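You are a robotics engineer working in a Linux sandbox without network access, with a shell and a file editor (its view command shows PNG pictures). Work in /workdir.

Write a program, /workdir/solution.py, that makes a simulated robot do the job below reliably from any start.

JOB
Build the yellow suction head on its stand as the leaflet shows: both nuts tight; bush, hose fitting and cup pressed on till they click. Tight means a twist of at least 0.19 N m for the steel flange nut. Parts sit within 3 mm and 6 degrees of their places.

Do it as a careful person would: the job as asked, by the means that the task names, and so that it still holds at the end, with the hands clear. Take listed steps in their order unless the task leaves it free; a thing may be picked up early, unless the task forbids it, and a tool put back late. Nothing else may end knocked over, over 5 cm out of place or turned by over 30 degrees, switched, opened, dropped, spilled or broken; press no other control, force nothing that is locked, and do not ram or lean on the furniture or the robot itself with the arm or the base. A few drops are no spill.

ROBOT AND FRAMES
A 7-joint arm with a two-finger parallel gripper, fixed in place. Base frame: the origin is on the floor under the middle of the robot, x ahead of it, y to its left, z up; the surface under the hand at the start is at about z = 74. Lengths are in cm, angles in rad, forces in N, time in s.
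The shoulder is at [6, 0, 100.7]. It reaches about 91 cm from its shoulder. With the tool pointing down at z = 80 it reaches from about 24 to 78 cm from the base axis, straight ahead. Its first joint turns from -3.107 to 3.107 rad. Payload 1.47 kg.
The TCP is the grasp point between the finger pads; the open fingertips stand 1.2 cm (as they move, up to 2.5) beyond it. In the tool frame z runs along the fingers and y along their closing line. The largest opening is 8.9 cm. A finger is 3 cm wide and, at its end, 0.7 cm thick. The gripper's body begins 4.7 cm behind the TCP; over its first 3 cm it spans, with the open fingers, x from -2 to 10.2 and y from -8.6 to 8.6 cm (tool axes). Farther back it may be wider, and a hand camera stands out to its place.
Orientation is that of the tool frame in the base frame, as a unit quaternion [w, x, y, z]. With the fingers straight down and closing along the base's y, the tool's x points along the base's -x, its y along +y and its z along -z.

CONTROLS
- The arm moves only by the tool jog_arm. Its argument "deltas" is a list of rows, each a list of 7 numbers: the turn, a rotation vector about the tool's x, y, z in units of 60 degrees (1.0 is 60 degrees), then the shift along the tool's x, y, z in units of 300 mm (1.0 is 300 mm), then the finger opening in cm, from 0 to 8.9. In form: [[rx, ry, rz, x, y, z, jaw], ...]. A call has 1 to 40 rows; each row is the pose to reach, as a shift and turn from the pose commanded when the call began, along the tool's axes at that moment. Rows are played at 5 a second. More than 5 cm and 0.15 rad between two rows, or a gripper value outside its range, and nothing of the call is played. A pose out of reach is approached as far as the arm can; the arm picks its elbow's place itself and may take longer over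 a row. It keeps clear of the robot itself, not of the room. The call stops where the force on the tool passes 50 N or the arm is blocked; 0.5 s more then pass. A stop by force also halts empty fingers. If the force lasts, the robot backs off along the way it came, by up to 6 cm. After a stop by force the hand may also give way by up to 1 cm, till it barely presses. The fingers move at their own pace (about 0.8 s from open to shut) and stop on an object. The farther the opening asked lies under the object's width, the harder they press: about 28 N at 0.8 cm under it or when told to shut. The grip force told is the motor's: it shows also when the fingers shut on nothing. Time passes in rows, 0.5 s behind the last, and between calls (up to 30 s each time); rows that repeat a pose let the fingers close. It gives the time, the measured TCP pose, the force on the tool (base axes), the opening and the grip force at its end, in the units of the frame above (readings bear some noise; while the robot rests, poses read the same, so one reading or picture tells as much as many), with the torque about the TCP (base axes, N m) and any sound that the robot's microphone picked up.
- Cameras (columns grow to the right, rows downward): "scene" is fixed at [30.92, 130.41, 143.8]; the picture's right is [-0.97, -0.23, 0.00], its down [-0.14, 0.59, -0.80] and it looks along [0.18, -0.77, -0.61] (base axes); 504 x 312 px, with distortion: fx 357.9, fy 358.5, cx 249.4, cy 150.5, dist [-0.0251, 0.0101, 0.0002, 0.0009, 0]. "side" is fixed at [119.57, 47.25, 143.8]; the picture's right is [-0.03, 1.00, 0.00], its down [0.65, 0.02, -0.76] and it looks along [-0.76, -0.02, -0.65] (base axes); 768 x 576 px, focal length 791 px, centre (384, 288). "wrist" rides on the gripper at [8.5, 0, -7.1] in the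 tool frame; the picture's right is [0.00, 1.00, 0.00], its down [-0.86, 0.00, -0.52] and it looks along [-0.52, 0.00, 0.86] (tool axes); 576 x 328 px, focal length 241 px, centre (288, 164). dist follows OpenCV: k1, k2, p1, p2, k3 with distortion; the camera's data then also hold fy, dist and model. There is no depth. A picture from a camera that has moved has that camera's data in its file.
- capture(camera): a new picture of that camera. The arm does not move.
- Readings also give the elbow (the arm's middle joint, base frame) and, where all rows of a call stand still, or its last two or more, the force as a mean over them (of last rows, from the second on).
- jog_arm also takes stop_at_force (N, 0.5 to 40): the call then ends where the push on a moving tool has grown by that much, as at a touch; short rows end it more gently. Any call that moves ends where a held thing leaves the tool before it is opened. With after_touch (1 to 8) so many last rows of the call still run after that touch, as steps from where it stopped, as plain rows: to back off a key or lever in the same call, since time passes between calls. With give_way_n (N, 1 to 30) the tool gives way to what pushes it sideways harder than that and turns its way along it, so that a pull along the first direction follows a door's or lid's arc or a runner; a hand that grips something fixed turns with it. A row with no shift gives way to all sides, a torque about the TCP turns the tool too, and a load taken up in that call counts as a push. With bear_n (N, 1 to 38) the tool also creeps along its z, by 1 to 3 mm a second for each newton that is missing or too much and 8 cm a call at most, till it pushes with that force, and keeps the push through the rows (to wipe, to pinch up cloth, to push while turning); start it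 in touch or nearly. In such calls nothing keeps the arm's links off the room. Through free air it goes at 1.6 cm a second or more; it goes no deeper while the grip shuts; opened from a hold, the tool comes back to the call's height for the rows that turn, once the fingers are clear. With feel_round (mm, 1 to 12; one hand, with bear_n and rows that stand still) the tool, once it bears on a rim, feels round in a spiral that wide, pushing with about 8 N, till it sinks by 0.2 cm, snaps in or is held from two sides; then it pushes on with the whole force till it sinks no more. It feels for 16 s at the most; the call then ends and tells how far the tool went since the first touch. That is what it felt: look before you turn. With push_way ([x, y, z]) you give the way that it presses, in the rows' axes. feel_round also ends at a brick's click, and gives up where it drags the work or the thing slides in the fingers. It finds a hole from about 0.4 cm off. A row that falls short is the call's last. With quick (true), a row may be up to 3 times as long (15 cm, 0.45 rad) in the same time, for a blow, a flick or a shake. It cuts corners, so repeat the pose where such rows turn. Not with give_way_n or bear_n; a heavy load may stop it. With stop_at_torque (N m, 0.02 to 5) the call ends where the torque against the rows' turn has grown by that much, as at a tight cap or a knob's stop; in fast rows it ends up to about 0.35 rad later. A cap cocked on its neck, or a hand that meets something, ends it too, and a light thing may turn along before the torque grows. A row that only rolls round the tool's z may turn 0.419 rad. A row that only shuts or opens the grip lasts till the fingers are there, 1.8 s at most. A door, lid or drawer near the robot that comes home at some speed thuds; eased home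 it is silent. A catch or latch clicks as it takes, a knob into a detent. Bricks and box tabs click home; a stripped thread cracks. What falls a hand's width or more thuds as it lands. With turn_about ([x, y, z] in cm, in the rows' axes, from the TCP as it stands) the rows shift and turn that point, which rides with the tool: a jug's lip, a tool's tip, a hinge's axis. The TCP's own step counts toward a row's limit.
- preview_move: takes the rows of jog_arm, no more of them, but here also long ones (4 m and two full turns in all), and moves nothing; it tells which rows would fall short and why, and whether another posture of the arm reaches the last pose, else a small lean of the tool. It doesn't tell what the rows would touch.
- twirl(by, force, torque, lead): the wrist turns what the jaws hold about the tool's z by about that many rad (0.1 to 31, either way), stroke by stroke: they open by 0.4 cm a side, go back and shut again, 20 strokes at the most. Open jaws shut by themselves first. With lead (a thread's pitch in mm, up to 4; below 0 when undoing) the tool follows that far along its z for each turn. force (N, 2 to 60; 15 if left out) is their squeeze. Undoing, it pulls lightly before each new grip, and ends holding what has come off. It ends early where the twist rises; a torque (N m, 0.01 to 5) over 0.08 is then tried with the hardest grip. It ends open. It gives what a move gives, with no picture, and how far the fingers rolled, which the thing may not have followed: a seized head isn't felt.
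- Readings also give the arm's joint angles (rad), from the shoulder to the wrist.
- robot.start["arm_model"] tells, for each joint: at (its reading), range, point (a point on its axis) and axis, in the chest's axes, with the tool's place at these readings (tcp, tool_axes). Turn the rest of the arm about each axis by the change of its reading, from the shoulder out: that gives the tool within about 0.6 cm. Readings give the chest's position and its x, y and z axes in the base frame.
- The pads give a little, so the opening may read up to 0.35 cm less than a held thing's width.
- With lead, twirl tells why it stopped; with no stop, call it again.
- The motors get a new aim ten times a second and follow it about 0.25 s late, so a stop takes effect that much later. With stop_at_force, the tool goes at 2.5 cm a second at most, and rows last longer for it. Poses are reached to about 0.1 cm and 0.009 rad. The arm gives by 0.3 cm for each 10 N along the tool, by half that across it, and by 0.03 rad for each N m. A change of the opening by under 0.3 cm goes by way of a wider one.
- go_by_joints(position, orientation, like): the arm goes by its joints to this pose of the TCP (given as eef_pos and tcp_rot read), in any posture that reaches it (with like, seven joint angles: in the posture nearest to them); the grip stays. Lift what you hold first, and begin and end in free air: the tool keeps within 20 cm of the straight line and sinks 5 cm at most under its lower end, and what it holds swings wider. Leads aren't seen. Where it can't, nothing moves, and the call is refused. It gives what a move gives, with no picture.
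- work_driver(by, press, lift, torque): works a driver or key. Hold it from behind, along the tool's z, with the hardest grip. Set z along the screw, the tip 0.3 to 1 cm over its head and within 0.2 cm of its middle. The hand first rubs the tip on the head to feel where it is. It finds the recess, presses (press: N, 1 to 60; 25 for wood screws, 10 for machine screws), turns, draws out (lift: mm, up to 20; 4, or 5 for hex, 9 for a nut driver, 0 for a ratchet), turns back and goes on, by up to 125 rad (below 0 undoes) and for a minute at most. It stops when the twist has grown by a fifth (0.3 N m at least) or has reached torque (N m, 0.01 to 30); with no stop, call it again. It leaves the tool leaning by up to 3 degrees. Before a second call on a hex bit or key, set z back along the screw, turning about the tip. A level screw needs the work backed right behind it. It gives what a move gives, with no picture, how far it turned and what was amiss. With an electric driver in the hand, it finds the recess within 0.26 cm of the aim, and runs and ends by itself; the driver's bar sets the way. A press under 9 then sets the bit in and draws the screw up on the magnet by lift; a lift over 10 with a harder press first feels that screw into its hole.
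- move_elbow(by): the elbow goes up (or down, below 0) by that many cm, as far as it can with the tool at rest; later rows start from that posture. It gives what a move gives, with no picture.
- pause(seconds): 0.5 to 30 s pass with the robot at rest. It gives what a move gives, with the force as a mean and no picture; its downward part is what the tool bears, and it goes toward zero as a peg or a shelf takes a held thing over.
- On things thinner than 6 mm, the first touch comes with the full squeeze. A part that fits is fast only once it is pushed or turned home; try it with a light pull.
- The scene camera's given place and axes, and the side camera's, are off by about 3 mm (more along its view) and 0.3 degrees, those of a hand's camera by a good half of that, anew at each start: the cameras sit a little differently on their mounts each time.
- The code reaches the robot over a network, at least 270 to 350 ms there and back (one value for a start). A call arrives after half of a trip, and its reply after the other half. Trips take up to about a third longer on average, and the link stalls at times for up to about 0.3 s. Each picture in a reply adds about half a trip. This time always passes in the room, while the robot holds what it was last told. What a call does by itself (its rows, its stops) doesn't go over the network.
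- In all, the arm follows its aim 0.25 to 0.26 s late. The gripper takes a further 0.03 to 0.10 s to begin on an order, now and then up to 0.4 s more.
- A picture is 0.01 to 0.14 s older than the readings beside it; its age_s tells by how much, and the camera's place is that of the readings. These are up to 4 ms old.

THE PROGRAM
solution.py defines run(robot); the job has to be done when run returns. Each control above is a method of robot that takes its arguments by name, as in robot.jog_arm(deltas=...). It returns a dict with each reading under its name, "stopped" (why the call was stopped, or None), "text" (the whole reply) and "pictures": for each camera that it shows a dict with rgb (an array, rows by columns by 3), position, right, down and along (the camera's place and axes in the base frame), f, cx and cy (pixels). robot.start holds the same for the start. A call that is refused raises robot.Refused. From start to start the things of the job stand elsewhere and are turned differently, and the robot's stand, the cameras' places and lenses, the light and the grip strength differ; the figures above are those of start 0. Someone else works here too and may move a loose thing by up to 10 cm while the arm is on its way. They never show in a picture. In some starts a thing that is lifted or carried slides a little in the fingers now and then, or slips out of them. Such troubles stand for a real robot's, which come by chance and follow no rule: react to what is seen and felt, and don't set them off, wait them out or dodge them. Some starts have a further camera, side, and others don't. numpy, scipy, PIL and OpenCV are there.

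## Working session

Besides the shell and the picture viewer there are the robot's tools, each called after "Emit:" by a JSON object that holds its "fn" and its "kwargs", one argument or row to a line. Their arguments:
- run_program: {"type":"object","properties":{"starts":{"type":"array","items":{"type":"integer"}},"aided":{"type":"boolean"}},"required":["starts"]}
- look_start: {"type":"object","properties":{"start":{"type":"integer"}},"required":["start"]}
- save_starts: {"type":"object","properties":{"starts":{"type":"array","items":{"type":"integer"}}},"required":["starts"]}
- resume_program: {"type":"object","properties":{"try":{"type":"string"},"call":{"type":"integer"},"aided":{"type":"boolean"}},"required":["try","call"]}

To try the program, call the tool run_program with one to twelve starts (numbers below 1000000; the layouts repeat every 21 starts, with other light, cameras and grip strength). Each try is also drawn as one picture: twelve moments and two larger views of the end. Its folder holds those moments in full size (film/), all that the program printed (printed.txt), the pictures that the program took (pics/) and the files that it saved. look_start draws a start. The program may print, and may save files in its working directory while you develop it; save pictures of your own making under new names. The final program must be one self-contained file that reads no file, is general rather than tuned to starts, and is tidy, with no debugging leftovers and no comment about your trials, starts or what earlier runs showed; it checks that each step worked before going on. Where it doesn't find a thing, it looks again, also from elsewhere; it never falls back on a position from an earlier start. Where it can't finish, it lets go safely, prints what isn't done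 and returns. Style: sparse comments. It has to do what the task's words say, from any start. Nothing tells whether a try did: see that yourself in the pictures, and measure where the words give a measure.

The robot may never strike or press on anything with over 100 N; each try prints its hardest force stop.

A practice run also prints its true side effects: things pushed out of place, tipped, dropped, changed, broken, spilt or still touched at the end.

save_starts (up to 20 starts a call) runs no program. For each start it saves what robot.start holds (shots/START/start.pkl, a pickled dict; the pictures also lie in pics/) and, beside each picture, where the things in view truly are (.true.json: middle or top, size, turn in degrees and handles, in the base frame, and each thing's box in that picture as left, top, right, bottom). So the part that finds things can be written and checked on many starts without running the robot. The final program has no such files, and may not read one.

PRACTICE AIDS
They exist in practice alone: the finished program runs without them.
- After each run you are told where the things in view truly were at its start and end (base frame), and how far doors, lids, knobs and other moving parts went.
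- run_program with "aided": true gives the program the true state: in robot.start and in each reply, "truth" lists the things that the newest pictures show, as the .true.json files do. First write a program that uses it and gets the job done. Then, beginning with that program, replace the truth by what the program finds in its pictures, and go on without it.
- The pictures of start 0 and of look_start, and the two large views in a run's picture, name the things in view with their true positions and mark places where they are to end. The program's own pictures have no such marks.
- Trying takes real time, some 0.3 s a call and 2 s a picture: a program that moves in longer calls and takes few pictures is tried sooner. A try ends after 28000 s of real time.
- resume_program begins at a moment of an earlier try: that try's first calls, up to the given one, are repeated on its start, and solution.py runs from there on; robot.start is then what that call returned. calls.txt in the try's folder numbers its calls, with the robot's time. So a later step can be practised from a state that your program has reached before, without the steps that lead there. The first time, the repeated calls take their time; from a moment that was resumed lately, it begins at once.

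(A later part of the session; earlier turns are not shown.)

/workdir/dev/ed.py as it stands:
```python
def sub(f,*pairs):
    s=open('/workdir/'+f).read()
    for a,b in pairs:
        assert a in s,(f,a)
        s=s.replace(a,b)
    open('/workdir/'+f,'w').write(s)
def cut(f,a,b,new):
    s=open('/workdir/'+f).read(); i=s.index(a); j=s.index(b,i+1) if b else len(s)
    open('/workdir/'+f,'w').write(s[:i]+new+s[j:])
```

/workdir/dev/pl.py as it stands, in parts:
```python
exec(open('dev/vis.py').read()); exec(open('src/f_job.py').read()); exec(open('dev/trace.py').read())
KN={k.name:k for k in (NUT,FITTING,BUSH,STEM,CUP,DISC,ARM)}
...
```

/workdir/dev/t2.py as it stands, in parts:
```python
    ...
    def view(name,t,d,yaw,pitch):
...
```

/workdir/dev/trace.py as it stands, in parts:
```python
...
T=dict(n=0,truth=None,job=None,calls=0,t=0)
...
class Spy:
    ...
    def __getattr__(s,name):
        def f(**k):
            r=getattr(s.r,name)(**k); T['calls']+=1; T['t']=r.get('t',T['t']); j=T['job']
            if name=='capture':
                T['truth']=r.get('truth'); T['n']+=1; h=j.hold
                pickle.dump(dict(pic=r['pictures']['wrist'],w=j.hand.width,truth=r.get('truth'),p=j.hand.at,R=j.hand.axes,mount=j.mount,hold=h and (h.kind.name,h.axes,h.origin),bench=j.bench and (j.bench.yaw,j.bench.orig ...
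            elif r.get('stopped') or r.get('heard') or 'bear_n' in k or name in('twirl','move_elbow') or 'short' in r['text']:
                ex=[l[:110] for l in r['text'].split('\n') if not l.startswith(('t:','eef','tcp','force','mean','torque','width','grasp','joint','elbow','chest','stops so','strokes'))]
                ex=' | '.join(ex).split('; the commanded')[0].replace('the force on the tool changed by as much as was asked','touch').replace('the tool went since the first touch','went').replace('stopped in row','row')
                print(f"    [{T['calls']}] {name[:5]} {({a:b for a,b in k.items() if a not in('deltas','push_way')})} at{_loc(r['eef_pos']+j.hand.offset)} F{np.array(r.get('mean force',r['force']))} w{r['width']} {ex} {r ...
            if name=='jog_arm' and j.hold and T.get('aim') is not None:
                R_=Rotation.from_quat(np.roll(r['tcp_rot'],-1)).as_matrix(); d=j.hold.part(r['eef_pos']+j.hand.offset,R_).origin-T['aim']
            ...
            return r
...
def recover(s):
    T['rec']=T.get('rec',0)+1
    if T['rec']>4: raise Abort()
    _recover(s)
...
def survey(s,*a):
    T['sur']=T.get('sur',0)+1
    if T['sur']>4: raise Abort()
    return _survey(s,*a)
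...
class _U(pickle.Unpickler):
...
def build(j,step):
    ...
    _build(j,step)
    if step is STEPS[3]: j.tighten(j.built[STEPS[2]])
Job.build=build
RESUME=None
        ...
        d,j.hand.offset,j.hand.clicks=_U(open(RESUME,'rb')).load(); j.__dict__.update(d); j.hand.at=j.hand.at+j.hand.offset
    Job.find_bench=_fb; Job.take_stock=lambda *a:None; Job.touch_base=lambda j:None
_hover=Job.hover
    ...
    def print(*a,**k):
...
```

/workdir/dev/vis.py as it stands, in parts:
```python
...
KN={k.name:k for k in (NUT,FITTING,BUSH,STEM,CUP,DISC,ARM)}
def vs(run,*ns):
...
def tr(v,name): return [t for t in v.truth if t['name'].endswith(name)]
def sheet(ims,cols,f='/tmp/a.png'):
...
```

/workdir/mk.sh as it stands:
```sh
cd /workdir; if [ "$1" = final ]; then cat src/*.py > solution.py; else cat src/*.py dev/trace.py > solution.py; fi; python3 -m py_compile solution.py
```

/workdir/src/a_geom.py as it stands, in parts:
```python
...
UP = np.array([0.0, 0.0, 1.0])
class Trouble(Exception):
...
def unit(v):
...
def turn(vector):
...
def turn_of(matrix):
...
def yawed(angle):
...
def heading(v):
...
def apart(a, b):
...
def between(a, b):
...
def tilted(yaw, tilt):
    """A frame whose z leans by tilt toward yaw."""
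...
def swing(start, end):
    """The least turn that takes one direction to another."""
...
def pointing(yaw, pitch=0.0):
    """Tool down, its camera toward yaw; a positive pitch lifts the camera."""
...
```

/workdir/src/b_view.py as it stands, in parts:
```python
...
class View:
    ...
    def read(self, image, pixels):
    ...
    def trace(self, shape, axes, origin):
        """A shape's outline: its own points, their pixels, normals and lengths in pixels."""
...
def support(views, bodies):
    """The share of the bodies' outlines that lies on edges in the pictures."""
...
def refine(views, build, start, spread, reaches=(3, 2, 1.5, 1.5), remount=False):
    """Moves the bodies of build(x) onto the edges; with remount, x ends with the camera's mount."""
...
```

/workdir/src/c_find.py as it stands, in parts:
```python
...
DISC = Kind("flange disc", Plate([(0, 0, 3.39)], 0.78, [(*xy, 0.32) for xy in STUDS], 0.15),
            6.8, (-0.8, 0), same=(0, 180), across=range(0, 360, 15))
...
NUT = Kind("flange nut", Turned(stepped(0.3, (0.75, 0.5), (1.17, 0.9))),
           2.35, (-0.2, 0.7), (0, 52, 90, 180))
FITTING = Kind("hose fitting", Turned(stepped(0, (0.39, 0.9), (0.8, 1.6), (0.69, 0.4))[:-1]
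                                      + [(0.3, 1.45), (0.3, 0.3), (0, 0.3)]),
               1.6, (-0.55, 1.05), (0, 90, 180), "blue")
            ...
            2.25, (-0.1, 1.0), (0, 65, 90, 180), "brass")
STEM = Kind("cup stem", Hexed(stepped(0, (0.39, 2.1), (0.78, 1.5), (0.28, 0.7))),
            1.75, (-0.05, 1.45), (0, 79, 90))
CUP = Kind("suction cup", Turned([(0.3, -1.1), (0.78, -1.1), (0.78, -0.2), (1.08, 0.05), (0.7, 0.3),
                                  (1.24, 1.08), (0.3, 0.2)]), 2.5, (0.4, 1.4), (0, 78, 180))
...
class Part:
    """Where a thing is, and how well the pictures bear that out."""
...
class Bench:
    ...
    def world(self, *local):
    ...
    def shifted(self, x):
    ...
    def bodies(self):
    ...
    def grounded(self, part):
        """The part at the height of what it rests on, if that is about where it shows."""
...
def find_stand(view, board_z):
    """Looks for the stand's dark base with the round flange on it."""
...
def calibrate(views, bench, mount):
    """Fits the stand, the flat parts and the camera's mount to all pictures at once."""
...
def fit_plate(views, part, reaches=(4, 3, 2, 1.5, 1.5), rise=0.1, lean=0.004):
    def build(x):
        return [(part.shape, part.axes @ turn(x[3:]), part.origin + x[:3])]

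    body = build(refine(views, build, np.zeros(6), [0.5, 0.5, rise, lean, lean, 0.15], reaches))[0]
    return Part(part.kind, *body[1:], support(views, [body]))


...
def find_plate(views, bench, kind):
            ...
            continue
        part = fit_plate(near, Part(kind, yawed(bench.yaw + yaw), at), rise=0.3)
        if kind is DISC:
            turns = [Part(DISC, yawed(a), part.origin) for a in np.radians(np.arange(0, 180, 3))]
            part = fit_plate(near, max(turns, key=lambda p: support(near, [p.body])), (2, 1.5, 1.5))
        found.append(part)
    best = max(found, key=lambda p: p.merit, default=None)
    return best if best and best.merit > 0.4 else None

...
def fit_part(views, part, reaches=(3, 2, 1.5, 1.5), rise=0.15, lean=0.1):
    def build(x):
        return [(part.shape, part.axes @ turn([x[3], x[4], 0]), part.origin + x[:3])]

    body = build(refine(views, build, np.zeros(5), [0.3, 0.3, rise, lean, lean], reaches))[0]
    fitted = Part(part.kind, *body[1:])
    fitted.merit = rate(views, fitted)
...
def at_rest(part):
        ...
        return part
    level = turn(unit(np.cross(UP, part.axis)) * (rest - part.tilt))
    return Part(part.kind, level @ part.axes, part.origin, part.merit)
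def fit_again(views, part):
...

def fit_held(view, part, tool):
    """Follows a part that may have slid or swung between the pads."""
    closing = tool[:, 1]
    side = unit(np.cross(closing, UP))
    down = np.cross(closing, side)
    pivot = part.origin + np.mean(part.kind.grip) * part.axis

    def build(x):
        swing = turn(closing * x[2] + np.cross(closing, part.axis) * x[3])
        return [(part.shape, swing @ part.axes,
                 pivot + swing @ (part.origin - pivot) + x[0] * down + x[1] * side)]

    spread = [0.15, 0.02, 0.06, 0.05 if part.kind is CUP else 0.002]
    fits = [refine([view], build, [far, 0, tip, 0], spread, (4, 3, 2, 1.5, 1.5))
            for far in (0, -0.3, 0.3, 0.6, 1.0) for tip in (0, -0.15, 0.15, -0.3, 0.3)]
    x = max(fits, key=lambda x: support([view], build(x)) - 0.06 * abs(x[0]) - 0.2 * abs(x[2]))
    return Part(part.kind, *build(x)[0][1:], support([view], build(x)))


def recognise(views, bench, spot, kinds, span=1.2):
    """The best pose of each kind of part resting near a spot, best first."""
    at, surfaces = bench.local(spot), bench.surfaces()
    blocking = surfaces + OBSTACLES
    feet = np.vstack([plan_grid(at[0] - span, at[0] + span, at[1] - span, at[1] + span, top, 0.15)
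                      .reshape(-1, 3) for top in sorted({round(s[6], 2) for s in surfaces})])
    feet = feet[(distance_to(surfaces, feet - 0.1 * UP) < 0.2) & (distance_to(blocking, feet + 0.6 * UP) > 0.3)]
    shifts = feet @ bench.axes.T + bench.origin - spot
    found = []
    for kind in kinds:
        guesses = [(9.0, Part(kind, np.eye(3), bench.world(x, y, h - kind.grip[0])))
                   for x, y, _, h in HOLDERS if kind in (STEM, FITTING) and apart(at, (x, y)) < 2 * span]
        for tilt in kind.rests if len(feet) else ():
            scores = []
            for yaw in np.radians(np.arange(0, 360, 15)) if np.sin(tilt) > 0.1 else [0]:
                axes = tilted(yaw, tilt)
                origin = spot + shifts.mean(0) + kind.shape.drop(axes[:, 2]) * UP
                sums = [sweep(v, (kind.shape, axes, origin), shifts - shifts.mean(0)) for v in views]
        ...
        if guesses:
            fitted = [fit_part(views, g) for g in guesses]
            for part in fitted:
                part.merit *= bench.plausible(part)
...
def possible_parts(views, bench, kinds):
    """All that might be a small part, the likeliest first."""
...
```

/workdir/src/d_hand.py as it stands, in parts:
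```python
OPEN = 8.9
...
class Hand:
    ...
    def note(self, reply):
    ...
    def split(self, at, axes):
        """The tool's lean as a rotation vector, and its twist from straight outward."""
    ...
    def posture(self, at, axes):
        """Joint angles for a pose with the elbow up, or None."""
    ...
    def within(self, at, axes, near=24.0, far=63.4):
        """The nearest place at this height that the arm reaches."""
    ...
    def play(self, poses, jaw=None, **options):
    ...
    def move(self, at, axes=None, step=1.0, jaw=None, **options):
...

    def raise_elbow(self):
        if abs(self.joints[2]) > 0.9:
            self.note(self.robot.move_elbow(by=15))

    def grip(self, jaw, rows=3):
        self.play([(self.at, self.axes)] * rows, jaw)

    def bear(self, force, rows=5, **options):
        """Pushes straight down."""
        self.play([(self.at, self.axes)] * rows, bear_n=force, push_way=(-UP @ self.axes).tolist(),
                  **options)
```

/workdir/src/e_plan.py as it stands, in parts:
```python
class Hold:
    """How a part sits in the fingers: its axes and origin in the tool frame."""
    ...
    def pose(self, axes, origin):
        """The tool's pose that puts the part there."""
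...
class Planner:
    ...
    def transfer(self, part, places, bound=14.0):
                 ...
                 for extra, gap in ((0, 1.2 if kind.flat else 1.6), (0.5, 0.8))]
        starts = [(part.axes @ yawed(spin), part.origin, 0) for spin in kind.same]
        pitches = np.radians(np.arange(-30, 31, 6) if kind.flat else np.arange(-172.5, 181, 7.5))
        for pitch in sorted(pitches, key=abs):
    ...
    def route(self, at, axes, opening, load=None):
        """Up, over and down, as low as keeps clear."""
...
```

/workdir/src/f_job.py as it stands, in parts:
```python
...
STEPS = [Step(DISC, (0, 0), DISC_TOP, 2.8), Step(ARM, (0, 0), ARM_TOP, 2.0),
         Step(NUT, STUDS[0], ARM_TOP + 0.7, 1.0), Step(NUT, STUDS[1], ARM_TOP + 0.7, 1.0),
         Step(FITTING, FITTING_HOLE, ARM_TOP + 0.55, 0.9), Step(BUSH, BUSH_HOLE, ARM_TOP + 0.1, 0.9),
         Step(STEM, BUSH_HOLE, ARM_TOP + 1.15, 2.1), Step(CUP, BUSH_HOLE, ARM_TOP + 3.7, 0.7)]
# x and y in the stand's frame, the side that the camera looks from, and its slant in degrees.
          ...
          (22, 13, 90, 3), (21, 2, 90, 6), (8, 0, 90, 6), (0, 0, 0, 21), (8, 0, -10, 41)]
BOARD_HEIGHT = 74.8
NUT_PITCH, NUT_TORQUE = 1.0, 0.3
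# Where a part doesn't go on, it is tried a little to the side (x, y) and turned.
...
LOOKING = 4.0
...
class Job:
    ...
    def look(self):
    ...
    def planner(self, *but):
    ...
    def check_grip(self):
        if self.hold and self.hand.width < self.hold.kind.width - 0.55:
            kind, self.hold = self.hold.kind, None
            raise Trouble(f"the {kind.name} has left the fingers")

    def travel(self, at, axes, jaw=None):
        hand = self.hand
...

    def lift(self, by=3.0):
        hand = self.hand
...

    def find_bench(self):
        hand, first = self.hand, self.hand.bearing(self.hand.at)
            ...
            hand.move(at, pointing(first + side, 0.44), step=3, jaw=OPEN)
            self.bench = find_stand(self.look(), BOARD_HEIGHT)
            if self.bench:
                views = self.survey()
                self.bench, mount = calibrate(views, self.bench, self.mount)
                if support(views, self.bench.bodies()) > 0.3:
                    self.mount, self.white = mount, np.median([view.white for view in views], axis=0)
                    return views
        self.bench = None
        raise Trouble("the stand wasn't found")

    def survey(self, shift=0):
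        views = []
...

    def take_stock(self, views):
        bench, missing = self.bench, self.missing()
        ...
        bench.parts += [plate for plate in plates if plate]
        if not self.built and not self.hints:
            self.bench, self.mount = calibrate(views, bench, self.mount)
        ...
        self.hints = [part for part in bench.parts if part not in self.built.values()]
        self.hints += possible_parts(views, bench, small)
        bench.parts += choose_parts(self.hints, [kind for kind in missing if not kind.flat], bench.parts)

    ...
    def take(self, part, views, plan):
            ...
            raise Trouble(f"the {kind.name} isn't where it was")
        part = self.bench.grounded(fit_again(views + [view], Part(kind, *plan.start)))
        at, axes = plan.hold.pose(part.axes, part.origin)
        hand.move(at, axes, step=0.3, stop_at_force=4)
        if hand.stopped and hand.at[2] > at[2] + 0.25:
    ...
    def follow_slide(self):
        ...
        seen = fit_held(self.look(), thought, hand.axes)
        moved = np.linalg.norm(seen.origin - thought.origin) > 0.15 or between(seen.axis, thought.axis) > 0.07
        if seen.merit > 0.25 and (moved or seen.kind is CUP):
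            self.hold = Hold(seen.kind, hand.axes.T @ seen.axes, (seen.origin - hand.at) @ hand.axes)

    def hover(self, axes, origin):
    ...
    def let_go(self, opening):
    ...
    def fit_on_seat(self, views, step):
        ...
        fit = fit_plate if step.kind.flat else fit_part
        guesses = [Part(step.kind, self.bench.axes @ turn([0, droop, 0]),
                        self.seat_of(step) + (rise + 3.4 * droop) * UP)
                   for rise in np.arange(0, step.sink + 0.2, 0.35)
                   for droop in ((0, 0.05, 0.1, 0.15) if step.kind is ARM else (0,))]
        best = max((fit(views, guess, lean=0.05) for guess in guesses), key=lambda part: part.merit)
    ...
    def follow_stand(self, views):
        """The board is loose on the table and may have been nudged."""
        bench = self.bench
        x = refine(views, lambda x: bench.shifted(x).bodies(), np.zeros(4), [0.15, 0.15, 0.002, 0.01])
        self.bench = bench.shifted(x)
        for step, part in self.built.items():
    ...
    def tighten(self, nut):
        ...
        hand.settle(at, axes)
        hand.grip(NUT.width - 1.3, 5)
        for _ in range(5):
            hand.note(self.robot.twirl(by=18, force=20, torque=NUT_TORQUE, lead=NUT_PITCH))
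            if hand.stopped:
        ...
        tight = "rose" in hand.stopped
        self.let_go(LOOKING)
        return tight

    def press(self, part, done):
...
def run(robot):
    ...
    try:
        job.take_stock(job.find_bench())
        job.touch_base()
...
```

View /tmp/a.png

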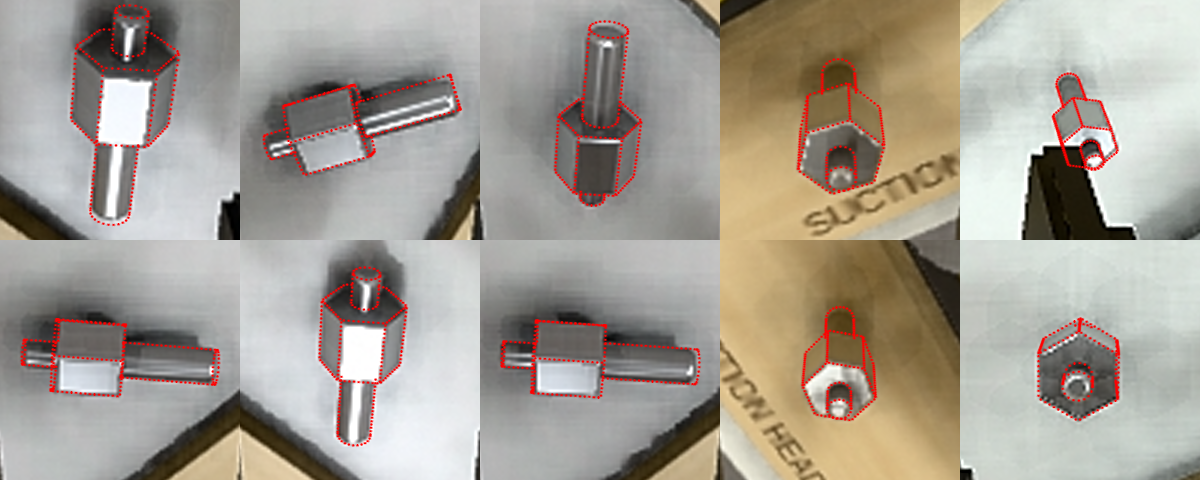

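```bash
cd /workdir && python3 - <<'E'
exec(open('dev/ed.py').read())
f='src/c_find.py'
sub(f,("""(0.78, 1.5), (0.28, 0.7))),
            1.75, (-0.05, 1.45), (0, 79, 90))""","""(0.78, 1.4), (0.28, 0.75))),
            1.72, (0, 1.4), (0, 79, 90))"""),
("""        return [(part.shape, part.axes @ turn([x[3], x[4], 0]), part.origin + x[:3])]

    body = build(refine(views, build, np.zeros(5), [0.3, 0.3, rise, lean, lean], reaches))[0]
""","""        return [(part.shape, part.axes @ turn(x[3:]), part.origin + x[:3])]

    spin = 0.1 if part.kind is STEM else 0.001
    body = build(refine(views, build, np.zeros(6), [0.3, 0.3, rise, lean, lean, spin], reaches))[0]
"""),
("turn(unit(np.cross(UP, part.axis)) * (rest - part.tilt))","turn(unit(swing(UP, part.axis)) * (rest - part.tilt))"),
("""        guesses = [(9.0, Part(kind, np.eye(3), bench.world(x, y, h - kind.grip[0])))
                   for x, y, _, h in HOLDERS if kind in (STEM, FITTING) and apart(at, (x, y)) < 2 * span]
""","""        guesses = [(9.0, Part(kind, yawed(spin), bench.world(x, y, h - kind.grip[0])))
                   for x, y, _, h in HOLDERS for spin in kind.shape.spins[::2]
                   if kind in (STEM, FITTING) and apart(at, (x, y)) < 2 * span]
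"""),
("for yaw in np.radians(np.arange(0, 360, 15)) if np.sin(tilt) > 0.1 else [0]:",
 "yaws = np.radians(np.arange(0, 360, 8 if kind is STEM else 15))\n            for yaw in yaws if np.sin(tilt) > 0.1 else kind.shape.spins:"),
("""            fitted = [fit_part(views, g) for g in guesses]
""","""            fitted = [fit_part(views, g, (4, 3, 2, 1.5, 1.5)) for g in guesses]
"""),
("""        part = fit_plate(near, Part(kind, yawed(bench.yaw + yaw), at), rise=0.3)
""","""        part = fit_plate(near, Part(kind, yawed(bench.yaw + yaw), at), rise=0.3)
        if part.merit < 0.55:
            leans = [turn(lean * way) for way in np.eye(3)[:2] for lean in (-0.2, -0.1, 0.1, 0.2)]
            part = max([part] + [fit_plate(near, Part(kind, part.axes @ lean, part.origin), rise=0.4, lean=0.05)
                                 for lean in leans], key=lambda p: p.merit)
"""),
("turns = [Part(DISC, yawed(a), part.origin)","turns = [Part(DISC, part.axes @ yawed(a), part.origin)"))
cut(f,"def fit_held(","def recognise(",'''def fit_held(view, part, tool):
    """Follows a part that may have slid or swung between the pads.

    A slide along the line of sight doesn't show, so what shows is put down to a slide downward.
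    """
    closing = tool[:, 1]
    pivot = part.origin + np.mean(part.kind.grip) * part.axis
    across = unit(np.cross(closing, pivot - view.eye))
    sight = np.cross(closing, across)
    slide = across + sight * sight[2] * across[2] / (across[2] ** 2 + 0.05)

    def build(x, spin):
        lean = turn(closing * x[1] + np.cross(closing, part.axis) * x[2])
        origin = pivot + lean @ (part.origin - pivot) + x[0] * across
        return [(part.shape, lean @ part.axes @ yawed(spin), origin)]

    spread = [0.1, 0.05, 0.05 if part.kind is CUP else 0.002]
    fits = [(refine([view], lambda x: build(x, spin), [far, tip, 0], spread, (4, 3, 2, 1.5, 1.5)), spin)
            for far in (0, -0.3, 0.3, -0.6, 0.6) for tip in (0, -0.15, 0.15, -0.3, 0.3)
            for spin in part.shape.spins[::2]]
    x, spin = max(fits, key=lambda f: support([view], build(*f)) - abs(f[0]) @ [0.1, 0.3, 0])
    _, axes, origin = build(x, 0)[0]
    return Part(part.kind, axes, origin + x[0] * (slide - across), support([view], build(x, spin)))


def follow(views, bench):
    """The stand is loose and may have been nudged."""
    def build(x):
        return bench.shifted(x).bodies()[:2]

    fits = [refine(views, build, [x, y, 0, 0], [0.15, 0.15, 0.002, 0.02], (4, 3, 2, 1.5, 1.5))
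            for x in (0, -0.35, 0.35) for y in (0, -0.35, 0.35)]
    return max(fits, key=lambda x: support(views, build(x)) - 0.05 * np.linalg.norm(x))


''')
sub('src/e_plan.py',("""        starts = [(part.axes @ yawed(spin), part.origin, 0) for spin in kind.same]
""","""        frame = part.axes if kind.flat else tilted(heading(part.axis), part.tilt)
        starts = [(frame @ yawed(spin), part.origin, 0) for spin in kind.same]
"""))
sub('src/d_hand.py',("""    def raise_elbow(self):
        if abs(self.joints[2]) > 0.9:
            self.note(self.robot.move_elbow(by=15))
""","""    def raise_elbow(self):
        if abs(self.joints[2]) > 0.9:
            self.note(self.robot.move_elbow(by=10))

    def roll_to(self, angle):
        \"\"\"Rolls about the tool's z till the last joint reads so.\"\"\"
        by = (angle - self.joints[6]) * np.sign(self.hinges[6] @ self.home[1][:, 2])
        self.play([(self.at, self.axes @ yawed(roll))
                   for roll in np.linspace(0, by, int(abs(by) / 0.14) + 2)[1:]])
"""))
f='src/f_job.py'
sub(f,("ARM_TOP + 1.15, 2.1)","ARM_TOP + 1.13, 2.1)"),("ARM_TOP + 3.7, 0.7)","ARM_TOP + 3.62, 0.75)"),
("""        part = self.bench.grounded(fit_again(views + [view], Part(kind, *plan.start)))
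        at, axes = plan.hold.pose(part.axes, part.origin)
""","""        seen = self.bench.grounded(fit_again(views + [view], part))
        change = seen.axes @ part.axes.T if kind.flat else turn(swing(part.axis, seen.axis))
        part = seen
        at, axes = plan.hold.pose(change @ plan.start[0], part.origin)
"""),
("""            kind, self.hold = self.hold.kind, None
""","""            kind, self.hold, self.hints = self.hold.kind, None, []
"""),
("if not self.built and not self.hints:","if first:"),("def take_stock(self, views):","def take_stock(self, views, first=False):"),
("job.take_stock(job.find_bench())","job.take_stock(job.find_bench(), first=True)"),
("        self.hints += possible_parts(views, bench, small)\n","""        self.hints += [part for part in possible_parts(views, bench, small) if not any(
            np.linalg.norm(part.origin - other.origin) < 1.2 for other in self.built.values())]
"""),
("""        guesses = [Part(step.kind, self.bench.axes @ turn([0, droop, 0]),""","""        guesses = [Part(step.kind, self.bench.axes @ turn([0, droop, spin]),"""),
("for rise in np.arange(0, step.sink + 0.2, 0.35)\n","for rise in np.arange(0, step.sink + 0.2, 0.35) for spin in step.kind.shape.spins\n"),
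("""        \"\"\"The board is loose on the table and may have been nudged.\"\"\"
        bench = self.bench
        x = refine(views, lambda x: bench.shifted(x).bodies(), np.zeros(4), [0.15, 0.15, 0.002, 0.01])
""","""        bench, x = self.bench, follow(views, self.bench)
"""),
("""        hand.grip(NUT.width - 1.3, 5)
        for _ in range(5):""","""        hand.grip(NUT.width - 1.3, 5)
        wrist = hand.joints[6]
        for _ in range(5):"""),
("""        self.let_go(LOOKING)
        return tight""","""        self.let_go(LOOKING)
        hand.roll_to(wrist)
        return tight"""),
("""            self.bench = find_stand(self.look(), BOARD_HEIGHT)
            if self.bench:
""","""            self.bench = find_stand(self.look(), BOARD_HEIGHT)
            if self.bench:
                bearing = hand.bearing(self.bench.world(4.5, 0, 0))
                at = np.r_[(hand.shoulder + yawed(bearing) @ [43, 0, 0])[:2], BOARD_HEIGHT + 31]
                hand.move(at, pointing(bearing, 0.44), step=3)
                self.bench = find_stand(self.look(), BOARD_HEIGHT)
            if self.bench:
"""))
cut(f,"    def find_bench(self):","    def survey(",'''    def glance(self, bearing):
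        """Looks down from high up for the stand."""
        hand = self.hand
        hand.move(np.r_[hand.at[:2], max(hand.at[2], BOARD_HEIGHT + HIGH)], step=3)
        hand.move(self.overhead(bearing), pointing(bearing, 0.44), step=3, jaw=OPEN)
        return find_stand(self.look(), BOARD_HEIGHT)

    def find_bench(self):
        first = self.hand.bearing(self.hand.at)
        for side in (0, 0.5, -0.5, 1.0, -1.0):
            rough = self.glance(first + side)
            self.bench = rough and self.glance(self.hand.bearing(rough.world(4.5, 0, 0)))
            if self.bench:
                views = self.survey()
                self.bench, mount = calibrate(views, self.bench, self.mount)
                if support(views, self.bench.bodies()) > 0.3:
                    self.mount, self.white = mount, np.median([view.white for view in views], axis=0)
                    return views
        self.bench = None
        raise Trouble("the stand wasn't found")

''')
cut(f,"    def travel(self, at, axes, jaw=None):","    def lift(",'''    def overhead(self, bearing):
        return np.r_[(self.hand.shoulder + yawed(bearing) @ [43, 0, 0])[:2], BOARD_HEIGHT + HIGH]

    def untangle(self, at, axes):
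        """High over everything, puts the arm in the posture that leads to this pose."""
        hand = self.hand
        hand.move(hand.within(np.r_[hand.at[:2], BOARD_HEIGHT + HIGH], hand.axes), step=2, stop_at_force=10)
        over = hand.within(np.r_[at[:2], BOARD_HEIGHT + HIGH], axes, 30, 60)
        like = hand.posture(over, axes)
        if hand.at[2] > BOARD_HEIGHT + HIGH - 4 and like is not None:
            hand.note(self.robot.go_by_joints(
                position=over.tolist(), like=like.tolist(),
                orientation=np.roll(Rotation.from_matrix(axes).as_quat(), 1).tolist()))
        elif abs(hand.joints[6]) > 2.5:
            hand.roll_to(np.clip(hand.joints[6], -1.5, 1.5))

    def travel(self, at, axes, jaw=None):
        hand = self.hand
        for attempt in range(4):
            if attempt > 1:
                self.untangle(at, axes)
            hand.play(self.planner().route(at, axes, hand.width if jaw is None else jaw, self.hold), jaw)
            self.check_grip()
            if "force" in hand.stopped or "blocked" in hand.stopped:
                break
            if np.linalg.norm(hand.at - at) < 0.8 and np.linalg.norm(turn_of(hand.axes.T @ axes)) < 0.05:
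                return
        raise Trouble(f"the arm didn't get there ({hand.stopped})")

''')
sub(f,("BOARD_HEIGHT = 74.8\n","BOARD_HEIGHT, HIGH = 74.8, 31.0\n"))
sub('dev/trace.py',("    if step is STEPS[3]: j.tighten(j.built[STEPS[2]])\n",""),("Job.take_stock=lambda *a:None;","_ts=Job.take_stock; Job.take_stock=lambda j,v,first=False:None if first else _ts(j,v);"),
("name in('twirl','move_elbow')","name in('twirl','move_elbow','go_by_joints')"),("if T['rec']>4","if T['rec']>9"),("if T['sur']>4","if T['sur']>9"),
("if a not in('deltas','push_way')","if a not in('deltas','push_way','by','force','torque','lead','like','position','orientation')"))
E
cat > /tmp/t.py <<'E'
exec(open('dev/vis.py').read()); exec(open('src/f_job.py').read())
import re
for run in ('016_start12','016_start20','017_start4','017_start6','017_start8','017_start13'):
    log=open(f'runs/{run}/log.txt').read(); print(run); out=[]
    for n in map(int,re.findall(r'on_seat v(\d+)',log)):
        if not glob.glob(f'runs/{run}/v{n:03d}.pkl'): continue
        views,b=vs(run,n-2,n-1,n); x=follow(views,b); m=b.shifted(x); t=tr(views[-1],'flange stand')
        if t: e=m.world(4.5,0,0)-t[0]['centre']; out.append(f"{e[0]:.2f},{e[1]:.2f},{np.degrees(m.yaw)-t[0]['yaw']:.1f}")
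    print('  ',' '.join(out))
    for n in map(int,re.findall(r'fit_held v(\d+)',log)):
        v=vs(run,n)[0][0]; nm,ax,o=v.d['hold']; p=Hold(KN[nm],ax,o).part(v.d['p'],v.d['R']); q=fit_held(v,p,v.d['R'])
        print(f"  {nm[-4:]} {((q.origin-p.origin)@v.d['R'])[::2].round(2)} a{np.degrees(between(p.axis,q.axis)):.0f} m{q.merit:.2f}",end=';')
    print()
E
time python3 /tmp/t.py
```

```text
016_start12
   -0.06,0.03,360.1 -0.08,0.02,360.1 -0.07,0.12,360.0 -0.05,0.14,360.1 0.03,0.09,360.4 0.03,0.10,360.3 0.04,0.07,360.3 -0.04,0.11,360.3 -0.12,0.12,360.3 -0.13,0.13,360.3 -0.10,0.12,360.4 -0.11,0.14,360.3
  disc [0.01 0.03] a1 m0.57;   arm [-0.01  0.05] a0 m0.66;   nut [-0.    0.01] a1 m0.69;   nut [-0.   -0.07] a0 m0.50;  ting [0.08 0.  ] a0 m0.53;  bush [-0.01 -0.1 ] a0 m0.53;  stem [-0.   -0.04] a0 m0.18;   cup [ 0.03 -0.07] a2 m0.45;   cup [ 0.03 -0.14] a2 m0.47;
016_start20
   -0.00,0.05,359.9 -0.03,0.04,360.0 0.07,0.06,360.2 -0.02,0.05,360.2 -0.03,0.05,360.1 -0.05,0.03,360.0 -0.02,-0.00,360.2 -0.05,0.07,360.2 -0.01,0.04,360.3 -0.03,0.08,360.2 0.00,0.11,360.2
  disc [0.01 0.  ] a1 m0.58;   arm [ 0.01 -0.  ] a1 m0.56;   nut [-0.01 -0.06] a1 m0.63;   nut [-0.   -0.05] a1 m0.61;  ting [-0.01 -0.07] a1 m0.54;  bush [0.03 0.01] a1 m0.60;  bush [0.03 0.08] a3 m0.61;  bush [-0.02 -0.02] a2 m0.62;  stem [-0. -0.] a0 m0.29;   cup [ 0.04 -0.12] a5 m0.55;   cup [ 0.05 -0.17] a5 m0.56;   cup [ 0.03 -0.13] a3 m0.52;
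017_start4
   -0.05,0.14,360.0 -0.06,0.19,360.0 0.00,0.16,360.0 -0.00,0.14,359.9 -0.03,0.11,359.9 -0.01,0.15,360.0 0.02,0.11,359.9 -0.05,0.13,359.9 -0.04,0.14,359.9 -0.02,0.16,360.0 -0.01,0.14,360.0 -0.02,0.14,360.0
  disc [-0.   -0.09] a0 m0.56;   arm [ 0.05 -0.26] a0 m0.73;   nut [-0.01 -0.08] a2 m0.62;   nut [-0.    0.02] a1 m0.58;  ting [-0.01 -0.04] a2 m0.45;  bush [-0.    0.01] a0 m0.44;  stem [-0.04  0.02] a2 m0.40;   cup [ 0.01 -0.23] a3 m0.47;
017_start6
   0.06,-0.07,359.9 -0.02,-0.00,360.0 -0.01,0.01,360.0 0.09,-0.10,359.9 0.07,-0.09,359.6
  disc [ 0.   -0.05] a1 m0.41;   arm [-0.05  0.18] a1 m0.62;   nut [0.   0.03] a0 m0.61;   nut [ 0.07 -0.19] a0 m0.67;   nut [-0.09 -0.03] a7 m0.58;
017_start8
   -0.09,-0.03,360.0 -0.10,-0.04,360.0 -0.12,-0.01,360.0 -0.12,-0.09,359.9 -0.06,-0.02,359.7 -0.03,-0.10,360.3 -0.05,-0.05,359.7 -0.03,-0.06,360.1 -0.02,-0.07,360.1
  disc [-0.   -0.04] a0 m0.60;   arm [-0.03  0.05] a2 m0.22;   nut [-0.01 -0.03] a3 m0.70;   nut [ 0.1  -0.02] a0 m0.46;   nut [ 0.14 -0.02] a0 m0.49;   nut [ 0.15 -0.05] a0 m0.45;   nut [ 0.02 -0.  ] a0 m0.40;   nut [0. 0.] a0 m0.40;   nut [ 0.03 -0.01] a0 m0.39;
017_start13
   -0.06,-0.00,360.0 -0.05,0.02,360.0 -0.03,0.02,360.1 -0.06,0.01,360.0 -0.06,0.02,360.0 -0.07,0.02,360.1 -0.08,0.01,360.1 -0.01,0.01,360.1 0.03,0.00,360.2 -0.02,0.04,360.3
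  disc [ 0.   -0.06] a1 m0.52;   arm [ 0.01 -0.09] a1 m0.66;   nut [-0.01 -0.06] a2 m0.69;   nut [-0.   -0.06] a0 m0.52;  ting [-0.01 -0.02] a1 m0.55;
real	0m33.983s
user	0m30.714s
sys	0m2.454s
```

```bash
cd /workdir && grep "fit_held.* arm" runs/01[67]*/log.txt | sed 's/  */ /g' | cut -c1-170; python3 - <<'E'
exec(open('dev/ed.py').read())
f='src/c_find.py'
cut(f,"def fit_held(","def follow(",'''def fit_held(view, part, tool):
    """Follows a part that may have slid or swung between the pads.

    A small part's shift along the line of sight doesn't show. What shows is taken for a slide
    downward if it is much, and for a level shift if it is little.
    """
    kind, closing = part.kind, tool[:, 1]
    pivot = part.origin + np.mean(kind.grip) * part.axis
    across = unit(np.cross(closing, pivot - view.eye))
    sight = np.cross(closing, across)

    def build(x, spin):
        lean = turn(closing * x[2] + np.cross(closing, part.axis) * x[3])
        origin = pivot + lean @ (part.origin - pivot) + x[0] * across + x[1] * sight
        return [(part.shape, lean @ part.axes @ yawed(spin), origin)]

    spread = [0.1, 0.1 if kind.flat else 0.001, 0.05, 0.05 if kind is CUP else 0.002]
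    fits = [(refine([view], lambda x: build(x, spin), [far, 0, tip, 0], spread, (4, 3, 2, 1.5, 1.5)), spin)
            for far in (0, -0.3, 0.3, -0.6, 0.6) for tip in (0, -0.15, 0.15, -0.3, 0.3)
            for spin in part.shape.spins[::2]]
    x, spin = max(fits, key=lambda f: support([view], build(*f)) - abs(f[0]) @ [0.1, 0.1, 0.3, 0])
    merit = support([view], build(x, spin))
    if not kind.flat:
        x[1] = x[0] * sight[2] * across[2] / (across[2] ** 2 + 0.05 if abs(x[0]) > 0.14 else -sight[2] ** 2 - 0.05)
    return Part(kind, *build(x, 0)[0][1:], merit)


''')
sub(f,("""    return max(fits, key=lambda x: support(views, build(x)) - 0.05 * np.linalg.norm(x))
""","""    best = max(fits, key=lambda x: support(views, build(x)) - 0.05 * np.linalg.norm(x))
    return best * (np.linalg.norm(best * [1, 1, 0, 8]) > 0.12)
"""))
E
cat > /tmp/t.py <<'E'
exec(open('dev/vis.py').read()); exec(open('src/f_job.py').read())
import re
ims=[]
for run in ('016_start12','016_start20','017_start4','017_start6','017_start8','017_start13'):
    log=open(f'runs/{run}/log.txt').read()
    for n in map(int,re.findall(r'fit_held v(\d+)',log)):
        v=vs(run,n)[0][0]; nm,ax,o=v.d['hold']; p=Hold(KN[nm],ax,o).part(v.d['p'],v.d['R'])
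        if nm[-3:] not in ('arm','cup','tem'): continue
        q=fit_held(v,p,v.d['R'])
        print(f"  {nm[-4:]} {((q.origin-p.origin)@v.d['R']).round(2)} a{np.degrees(between(p.axis,q.axis)):.0f} m{q.merit:.2f}",end=';')
        if q.merit<.3: ims.append(over(v,[q.body],2,q.origin,110))
    print()
sheet(ims,3)
E
python3 /tmp/t.py
```

```text
runs/016_start12/log.txt: [98 274s] fit_held v35 < arm [-0.01 -0.05 10.44] t1 m0.71 e[-0.06 0.04 -0.14] tt0> d[-0.05 0. 0.06] a0.6 m0 0.67 cpu0
runs/016_start20/log.txt: [75 216s] fit_held v24 < arm [-0.09 -0.01 10.27] t1 m0.54 e[-0.06 0.06 -0.2 ] tt1> d[-0.03 0. 0.02] a1.3 m0 0.51 cpu0
runs/017_start13/log.txt: [141 401s] fit_held v52 < arm [-0.01 0.03 10.29] t1 m0.63 e[ 0.02 -0. -0.03] tt1> d[ 0. 0. -0.04] a0.4 m0 0.63 cpu0
runs/017_start4/log.txt: [80 237s] fit_held v24 < arm [ 0.02 0.24 10.55] t2 m0.54 e[ 0.06 0.06 -0.18] tt0> d[ 0.03 0. -0.06] a2.0 m0 0.43 cpu0
runs/017_start6/log.txt: [77 223s] fit_held v24 < arm [-0.14 0.05 10.19] t2 m0.50 e[-0.06 0.01 -0.06] tt0> d[-0.04 -0. 0.09] a1.7 m0 0.35 cpu0
runs/017_start8/log.txt: [77 214s] fit_held v24 < arm [ 0.08 -0.03 10. ] t2 m0.35 e[-0.07 0.09 -0.51] tt1> d[-0.06 -0. 0.26] a2.0 m0 0.16 cpu0
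   arm [-0.03  0.    0.04] a0 m0.70;  stem [-0.04 -0.   -0.  ] a0 m0.18;   cup [-0.03 -0.01 -0.  ] a2 m0.45;   cup [-0.1  -0.01 -0.01] a2 m0.47;
   arm [-0.03  0.    0.02] a1 m0.54;  stem [-0.01  0.   -0.  ] a0 m0.29;   cup [-0.06  0.07 -0.01] a5 m0.55;   cup [-0.1   0.06 -0.02] a5 m0.56;   cup [-0.09  0.05 -0.02] a3 m0.52;
   arm [-0.1   0.   -0.09] a0 m0.73;  stem [-0.   -0.   -0.01] a2 m0.40;   cup [ 0.01 -0.04 -0.23] a3 m0.47;
   arm [ 0.17 -0.    0.03] a0 m0.74;
   arm [-0.08 -0.    0.24] a2 m0.35;
   arm [-0.05 -0.   -0.03] a1 m0.67;
```

View /tmp/a.png

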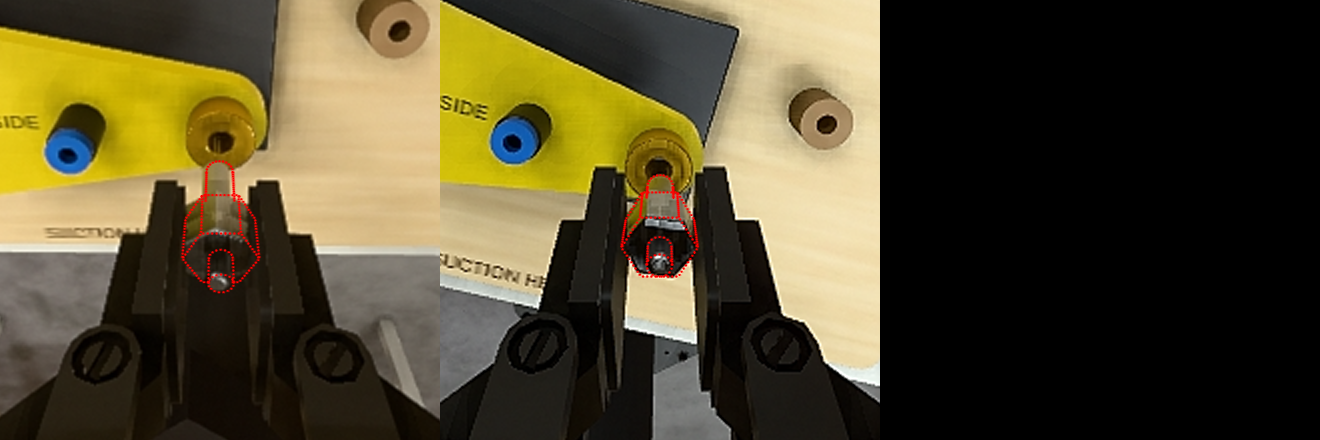

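```bash
cd /workdir && python3 - <<'E'
exec(open('dev/ed.py').read())
f='src/c_find.py'
sub(f,("lean @ part.axes @ yawed(spin), origin)]","lean @ part.axes @ yawed(spin + x[4]), origin)]"),
("""    spread = [0.1, 0.1 if kind.flat else 0.001, 0.05, 0.05 if kind is CUP else 0.002]
    fits = [(refine([view], lambda x: build(x, spin), [far, 0, tip, 0], spread, (4, 3, 2, 1.5, 1.5)), spin)
            for far in (0, -0.3, 0.3, -0.6, 0.6) for tip in (0, -0.15, 0.15, -0.3, 0.3)
            for spin in part.shape.spins[::2]]
    x, spin = max(fits, key=lambda f: support([view], build(*f)) - abs(f[0]) @ [0.1, 0.1, 0.3, 0])
""","""    spread = [0.1, 0.15, 0.05, 0.01, 0.02] if kind.flat else [0.1, 1e-3, 0.05, 0.05 if kind is CUP else 1e-3, 1e-3]
    tips = np.array([0, -1, 1, -2, 2]) * (0.06 if kind.flat else 0.15)
    fits = [(refine([view], lambda x: build(x, spin), [far, 0, tip, 0, 0], spread, (5, 3, 2, 1.5, 1.5)), spin)
            for far in (0, -0.25, 0.25, -0.55, 0.55) for tip in tips for spin in part.shape.spins[::2]]
    x, spin = max(fits, key=lambda f: support([view], build(*f)) - abs(f[0]) @ [0.1, 0.1, 0.3, 0, 0])
"""))
sub('src/f_job.py',("""        moved = np.linalg.norm(seen.origin - thought.origin) > 0.15 or between(seen.axis, thought.axis) > 0.07
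        if seen.merit > 0.25 and (moved or seen.kind is CUP):
""","""        moved = np.linalg.norm(seen.origin - thought.origin) > 0.15 or between(seen.axis, thought.axis) > 0.07
        sure = seen.merit > 0.55 and seen.kind.flat or seen.merit > 0.4 and seen.kind is CUP
        if sure or moved and seen.merit > (0.4 if seen.kind.flat else 0.22):
"""))
E
cat > /tmp/t.py <<'E'
exec(open('dev/vis.py').read()); exec(open('src/f_job.py').read())
import re
ims=[]
for run in ('016_start12','016_start20','017_start4','017_start6','017_start8','017_start13'):
    log=open(f'runs/{run}/log.txt').read()
    for n in map(int,re.findall(r'fit_held v(\d+)',log)):
        v=vs(run,n)[0][0]; nm,ax,o=v.d['hold']; p=Hold(KN[nm],ax,o).part(v.d['p'],v.d['R'])
        if nm[-3:] not in ('arm','isc'): continue
        q=fit_held(v,p,v.d['R']); t=tr(v,nm)[0]; c=np.array([4.7,0,-.5] if nm[-1]=='m' else [0,0,-.4])
        print(f"  {nm[-4:]} {((q.origin-p.origin)@v.d['R']).round(2)} r{np.degrees(turn_of(p.axes.T@q.axes)).round(1)} m{q.merit:.2f} e0{(p.origin+p.axes@c-t['centre']).round(2)} e1{(q.origin+q.axes@c-t['centre']).round(2)} {t['tilt']}")
        if q.merit<.5: ims.append(over(v,[q.body],2,q.origin,110))
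if ims: sheet(ims,3)
E
python3 /tmp/t.py
```

```text
  disc [-0.    0.    0.05] r[ 1.1  0.5 -0.6] m0.55 e0[-0.06 -0.08 -0.16] e1[-0.07 -0.09 -0.21] 0
   arm [-0.05  0.    0.04] r[ 0.5 -0.6  0.1] m0.71 e0[-0.04  0.02 -0.12] e1[-0.06  0.04 -0.13] 0
  disc [-0.   -0.    0.02] r[-1.  -0.1 -0. ] m0.58 e0[-0.03  0.04 -0.04] e1[-0.04  0.04 -0.06] 1
   arm [ 0.01  0.   -0.05] r[0.4 0.4 0.5] m0.68 e0[-0.03  0.04 -0.07] e1[-0.    0.07 -0.05] 1
  disc [-0.02  0.   -0.11] r[-0.4 -0.1  0.2] m0.57 e0[ 0.02  0.09 -0.07] e1[0.01 0.08 0.04] 0
   arm [-0.09  0.   -0.1 ] r[ 0.4 -0.1 -0.1] m0.74 e0[ 0.07  0.06 -0.09] e1[-0.03  0.11 -0.02] 0
  disc [-0.02 -0.   -0.03] r[-1.1 -0.1  0.3] m0.41 e0[-0.    0.04 -0.15] e1[-0.02  0.03 -0.13] 0
   arm [ 0.17 -0.    0.03] r[-0.  -0.3  0.1] m0.75 e0[-0.06  0.01 -0.09] e1[ 0.09 -0.1  -0.03] 0
  disc [-0.01 -0.   -0.03] r[-0.1 -0.1  0.2] m0.60 e0[-0.06 -0.03 -0.18] e1[-0.07 -0.04 -0.15] 0
   arm [ 0.12 -0.    0.04] r[ 0.1 -0.7 -1.5] m0.52 e0[-0.06  0.09 -0.08] e1[-0.05 -0.08 -0.02] 1
  disc [ 0.02  0.   -0.1 ] r[-0.1  0.1 -0.5] m0.51 e0[ 0.03 -0.01 -0.23] e1[ 0.04  0.   -0.13] 0
   arm [-0.03  0.   -0.  ] r[ 0.1 -0.  -0.4] m0.74 e0[ 0.03 -0.01 -0.11] e1[-0.02 -0.01 -0.12] 1
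```

```bash
cd /workdir && cat > /tmp/t.py <<'E'
import glob,re,numpy as np
np.set_printoptions(precision=2,suppress=True)
S=[]
for f in glob.glob('runs/017*/log.txt'):
    seq=[]
    L=open(f).read().split('\n')
    for i,l in enumerate(L):
        m=re.match(r' +\. \[(.*)\] n(\d+)',l)
        if m:
            d=np.array(m[1].split(),float)
            if 'stop_at_force\': 3' in L[i-1] and len(seq)>=4: S.append((np.array(seq),d)); seq=[]
            else: seq.append(d)
        elif 'take ' in l or 'bear' in l: seq=[]
print(len(S))
for k in range(4): print('step',k,np.sqrt(np.mean([s[k][:2]**2 for s,_ in S])))
print('last',np.sqrt(np.mean([s[-1][:2]**2 for s,_ in S])),'touch',np.sqrt(np.mean([d[:2]**2 for _,d in S])),np.mean([d[:2] for _,d in S],0))
X=np.array([[s[0][a],s[1][a],s[-3][a],s[-2][a],s[-1][a]] for s,_ in S for a in (0,1)]); y=np.array([d[a] for _,d in S for a in (0,1)])
c=np.linalg.lstsq(X,y,rcond=None)[0]; print(c,np.std(y-X@c),np.std(y))
print(np.corrcoef([s[k][a] for s,_ in S for a in (0,1) for k in range(len(s)-1)],[s[k+1][a] for s,_ in S for a in (0,1) for k in range(len(s)-1)])[0,1])
E
python3 /tmp/t.py
```

```text
26
step 0 0.13841826246783837
step 1 0.13581661844617487
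step 2 0.04945860740208772
step 3 0.05598763599773957
last 0.04354484867528932 touch 0.053690709696299486 [0.01 0.01]
[ 0.1  -0.06 -0.01 -0.08  0.51] 0.046121295794195306 0.05212177082642953
0.18614379352893654
```

```bash
cd /workdir && sh mk.sh && python3 -m pyflakes solution.py 2>&1 | head; cat > dev/lg.sh <<'E'
# usage: lg.sh run from-pattern to-pattern [width]
sed -n "/$2/,/${3:-zzzz}/p" /workdir/runs/$1/log.txt | grep -v '^      \. ' | sed -E -e "s/jog_a //; s/ cpu[0-9]$//; s/stop_at_force/sf/; s/ +/ /g; s/\[ /[/g; s/[{}']//g; s/it sank and bears again, or is held from two sides/sank/; s/ o\[[0-9. ]+74[0-9. ]+\]//; s/ arm < arm.*//; s/\[v[0-9]+ v[0-9]+ (v[0-9]+)\]/\1/; s/inspect <[^>]*> ->/inspect/" | grep -v "^ rec\|rolled: 1[5-8]" | cut -c1-${4:-170}
E
cat > dev/sum.py <<'E'
import sys,glob,re
for d in sorted(glob.glob(f'/workdir/runs/{sys.argv[1]}_*')):
    L=open(d+'/log.txt').read(); print(d.split('/')[-1],end=' ')
    for seg in re.split(r'\n\w[\w ]*: done','\n'+L)[:-1]+[None]:
        if seg is None: break
        print(f"[i{seg.count(' inspect ')} t{seg.count('] take w')} h{seg.count('fit_held')} f{seg.count('feel_round')} p{seg.count('pop')} s{seg.count('on_seat')}]",end='')
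    print(' reach' *('out of reach' in re.sub('.*move_.*','',L)),'JOINTS'*('go_by' in L))
E
python3 dev/sum.py 017
```

```text
python3.13: No module named pyflakes
017_start13 [i1 t1 h1 f0 p0 s1][i2 t2 h1 f0 p0 s2][i1 t1 h1 f0 p0 s2][i1 t1 h1 f0 p0 s2][i2 t2 h1 f0 p0 s2] 
017_start4 [i1 t1 h1 f1 p0 s1][i1 t1 h1 f1 p0 s1][i1 t1 h1 f0 p0 s2][i1 t1 h1 f0 p0 s2][i1 t1 h1 f0 p0 s1][i1 t1 h1 f1 p0 s2][i4 t1 h1 f1 p0 s1][i1 t1 h1 f0 p1 s2] 
017_start6 [i1 t1 h1 f0 p0 s1][i1 t1 h1 f1 p0 s1][i1 t1 h1 f0 p0 s2] reach 
017_start8 [i1 t1 h1 f0 p0 s1][i1 t1 h1 f0 p0 s1][i1 t1 h1 f0 p0 s2] 
```

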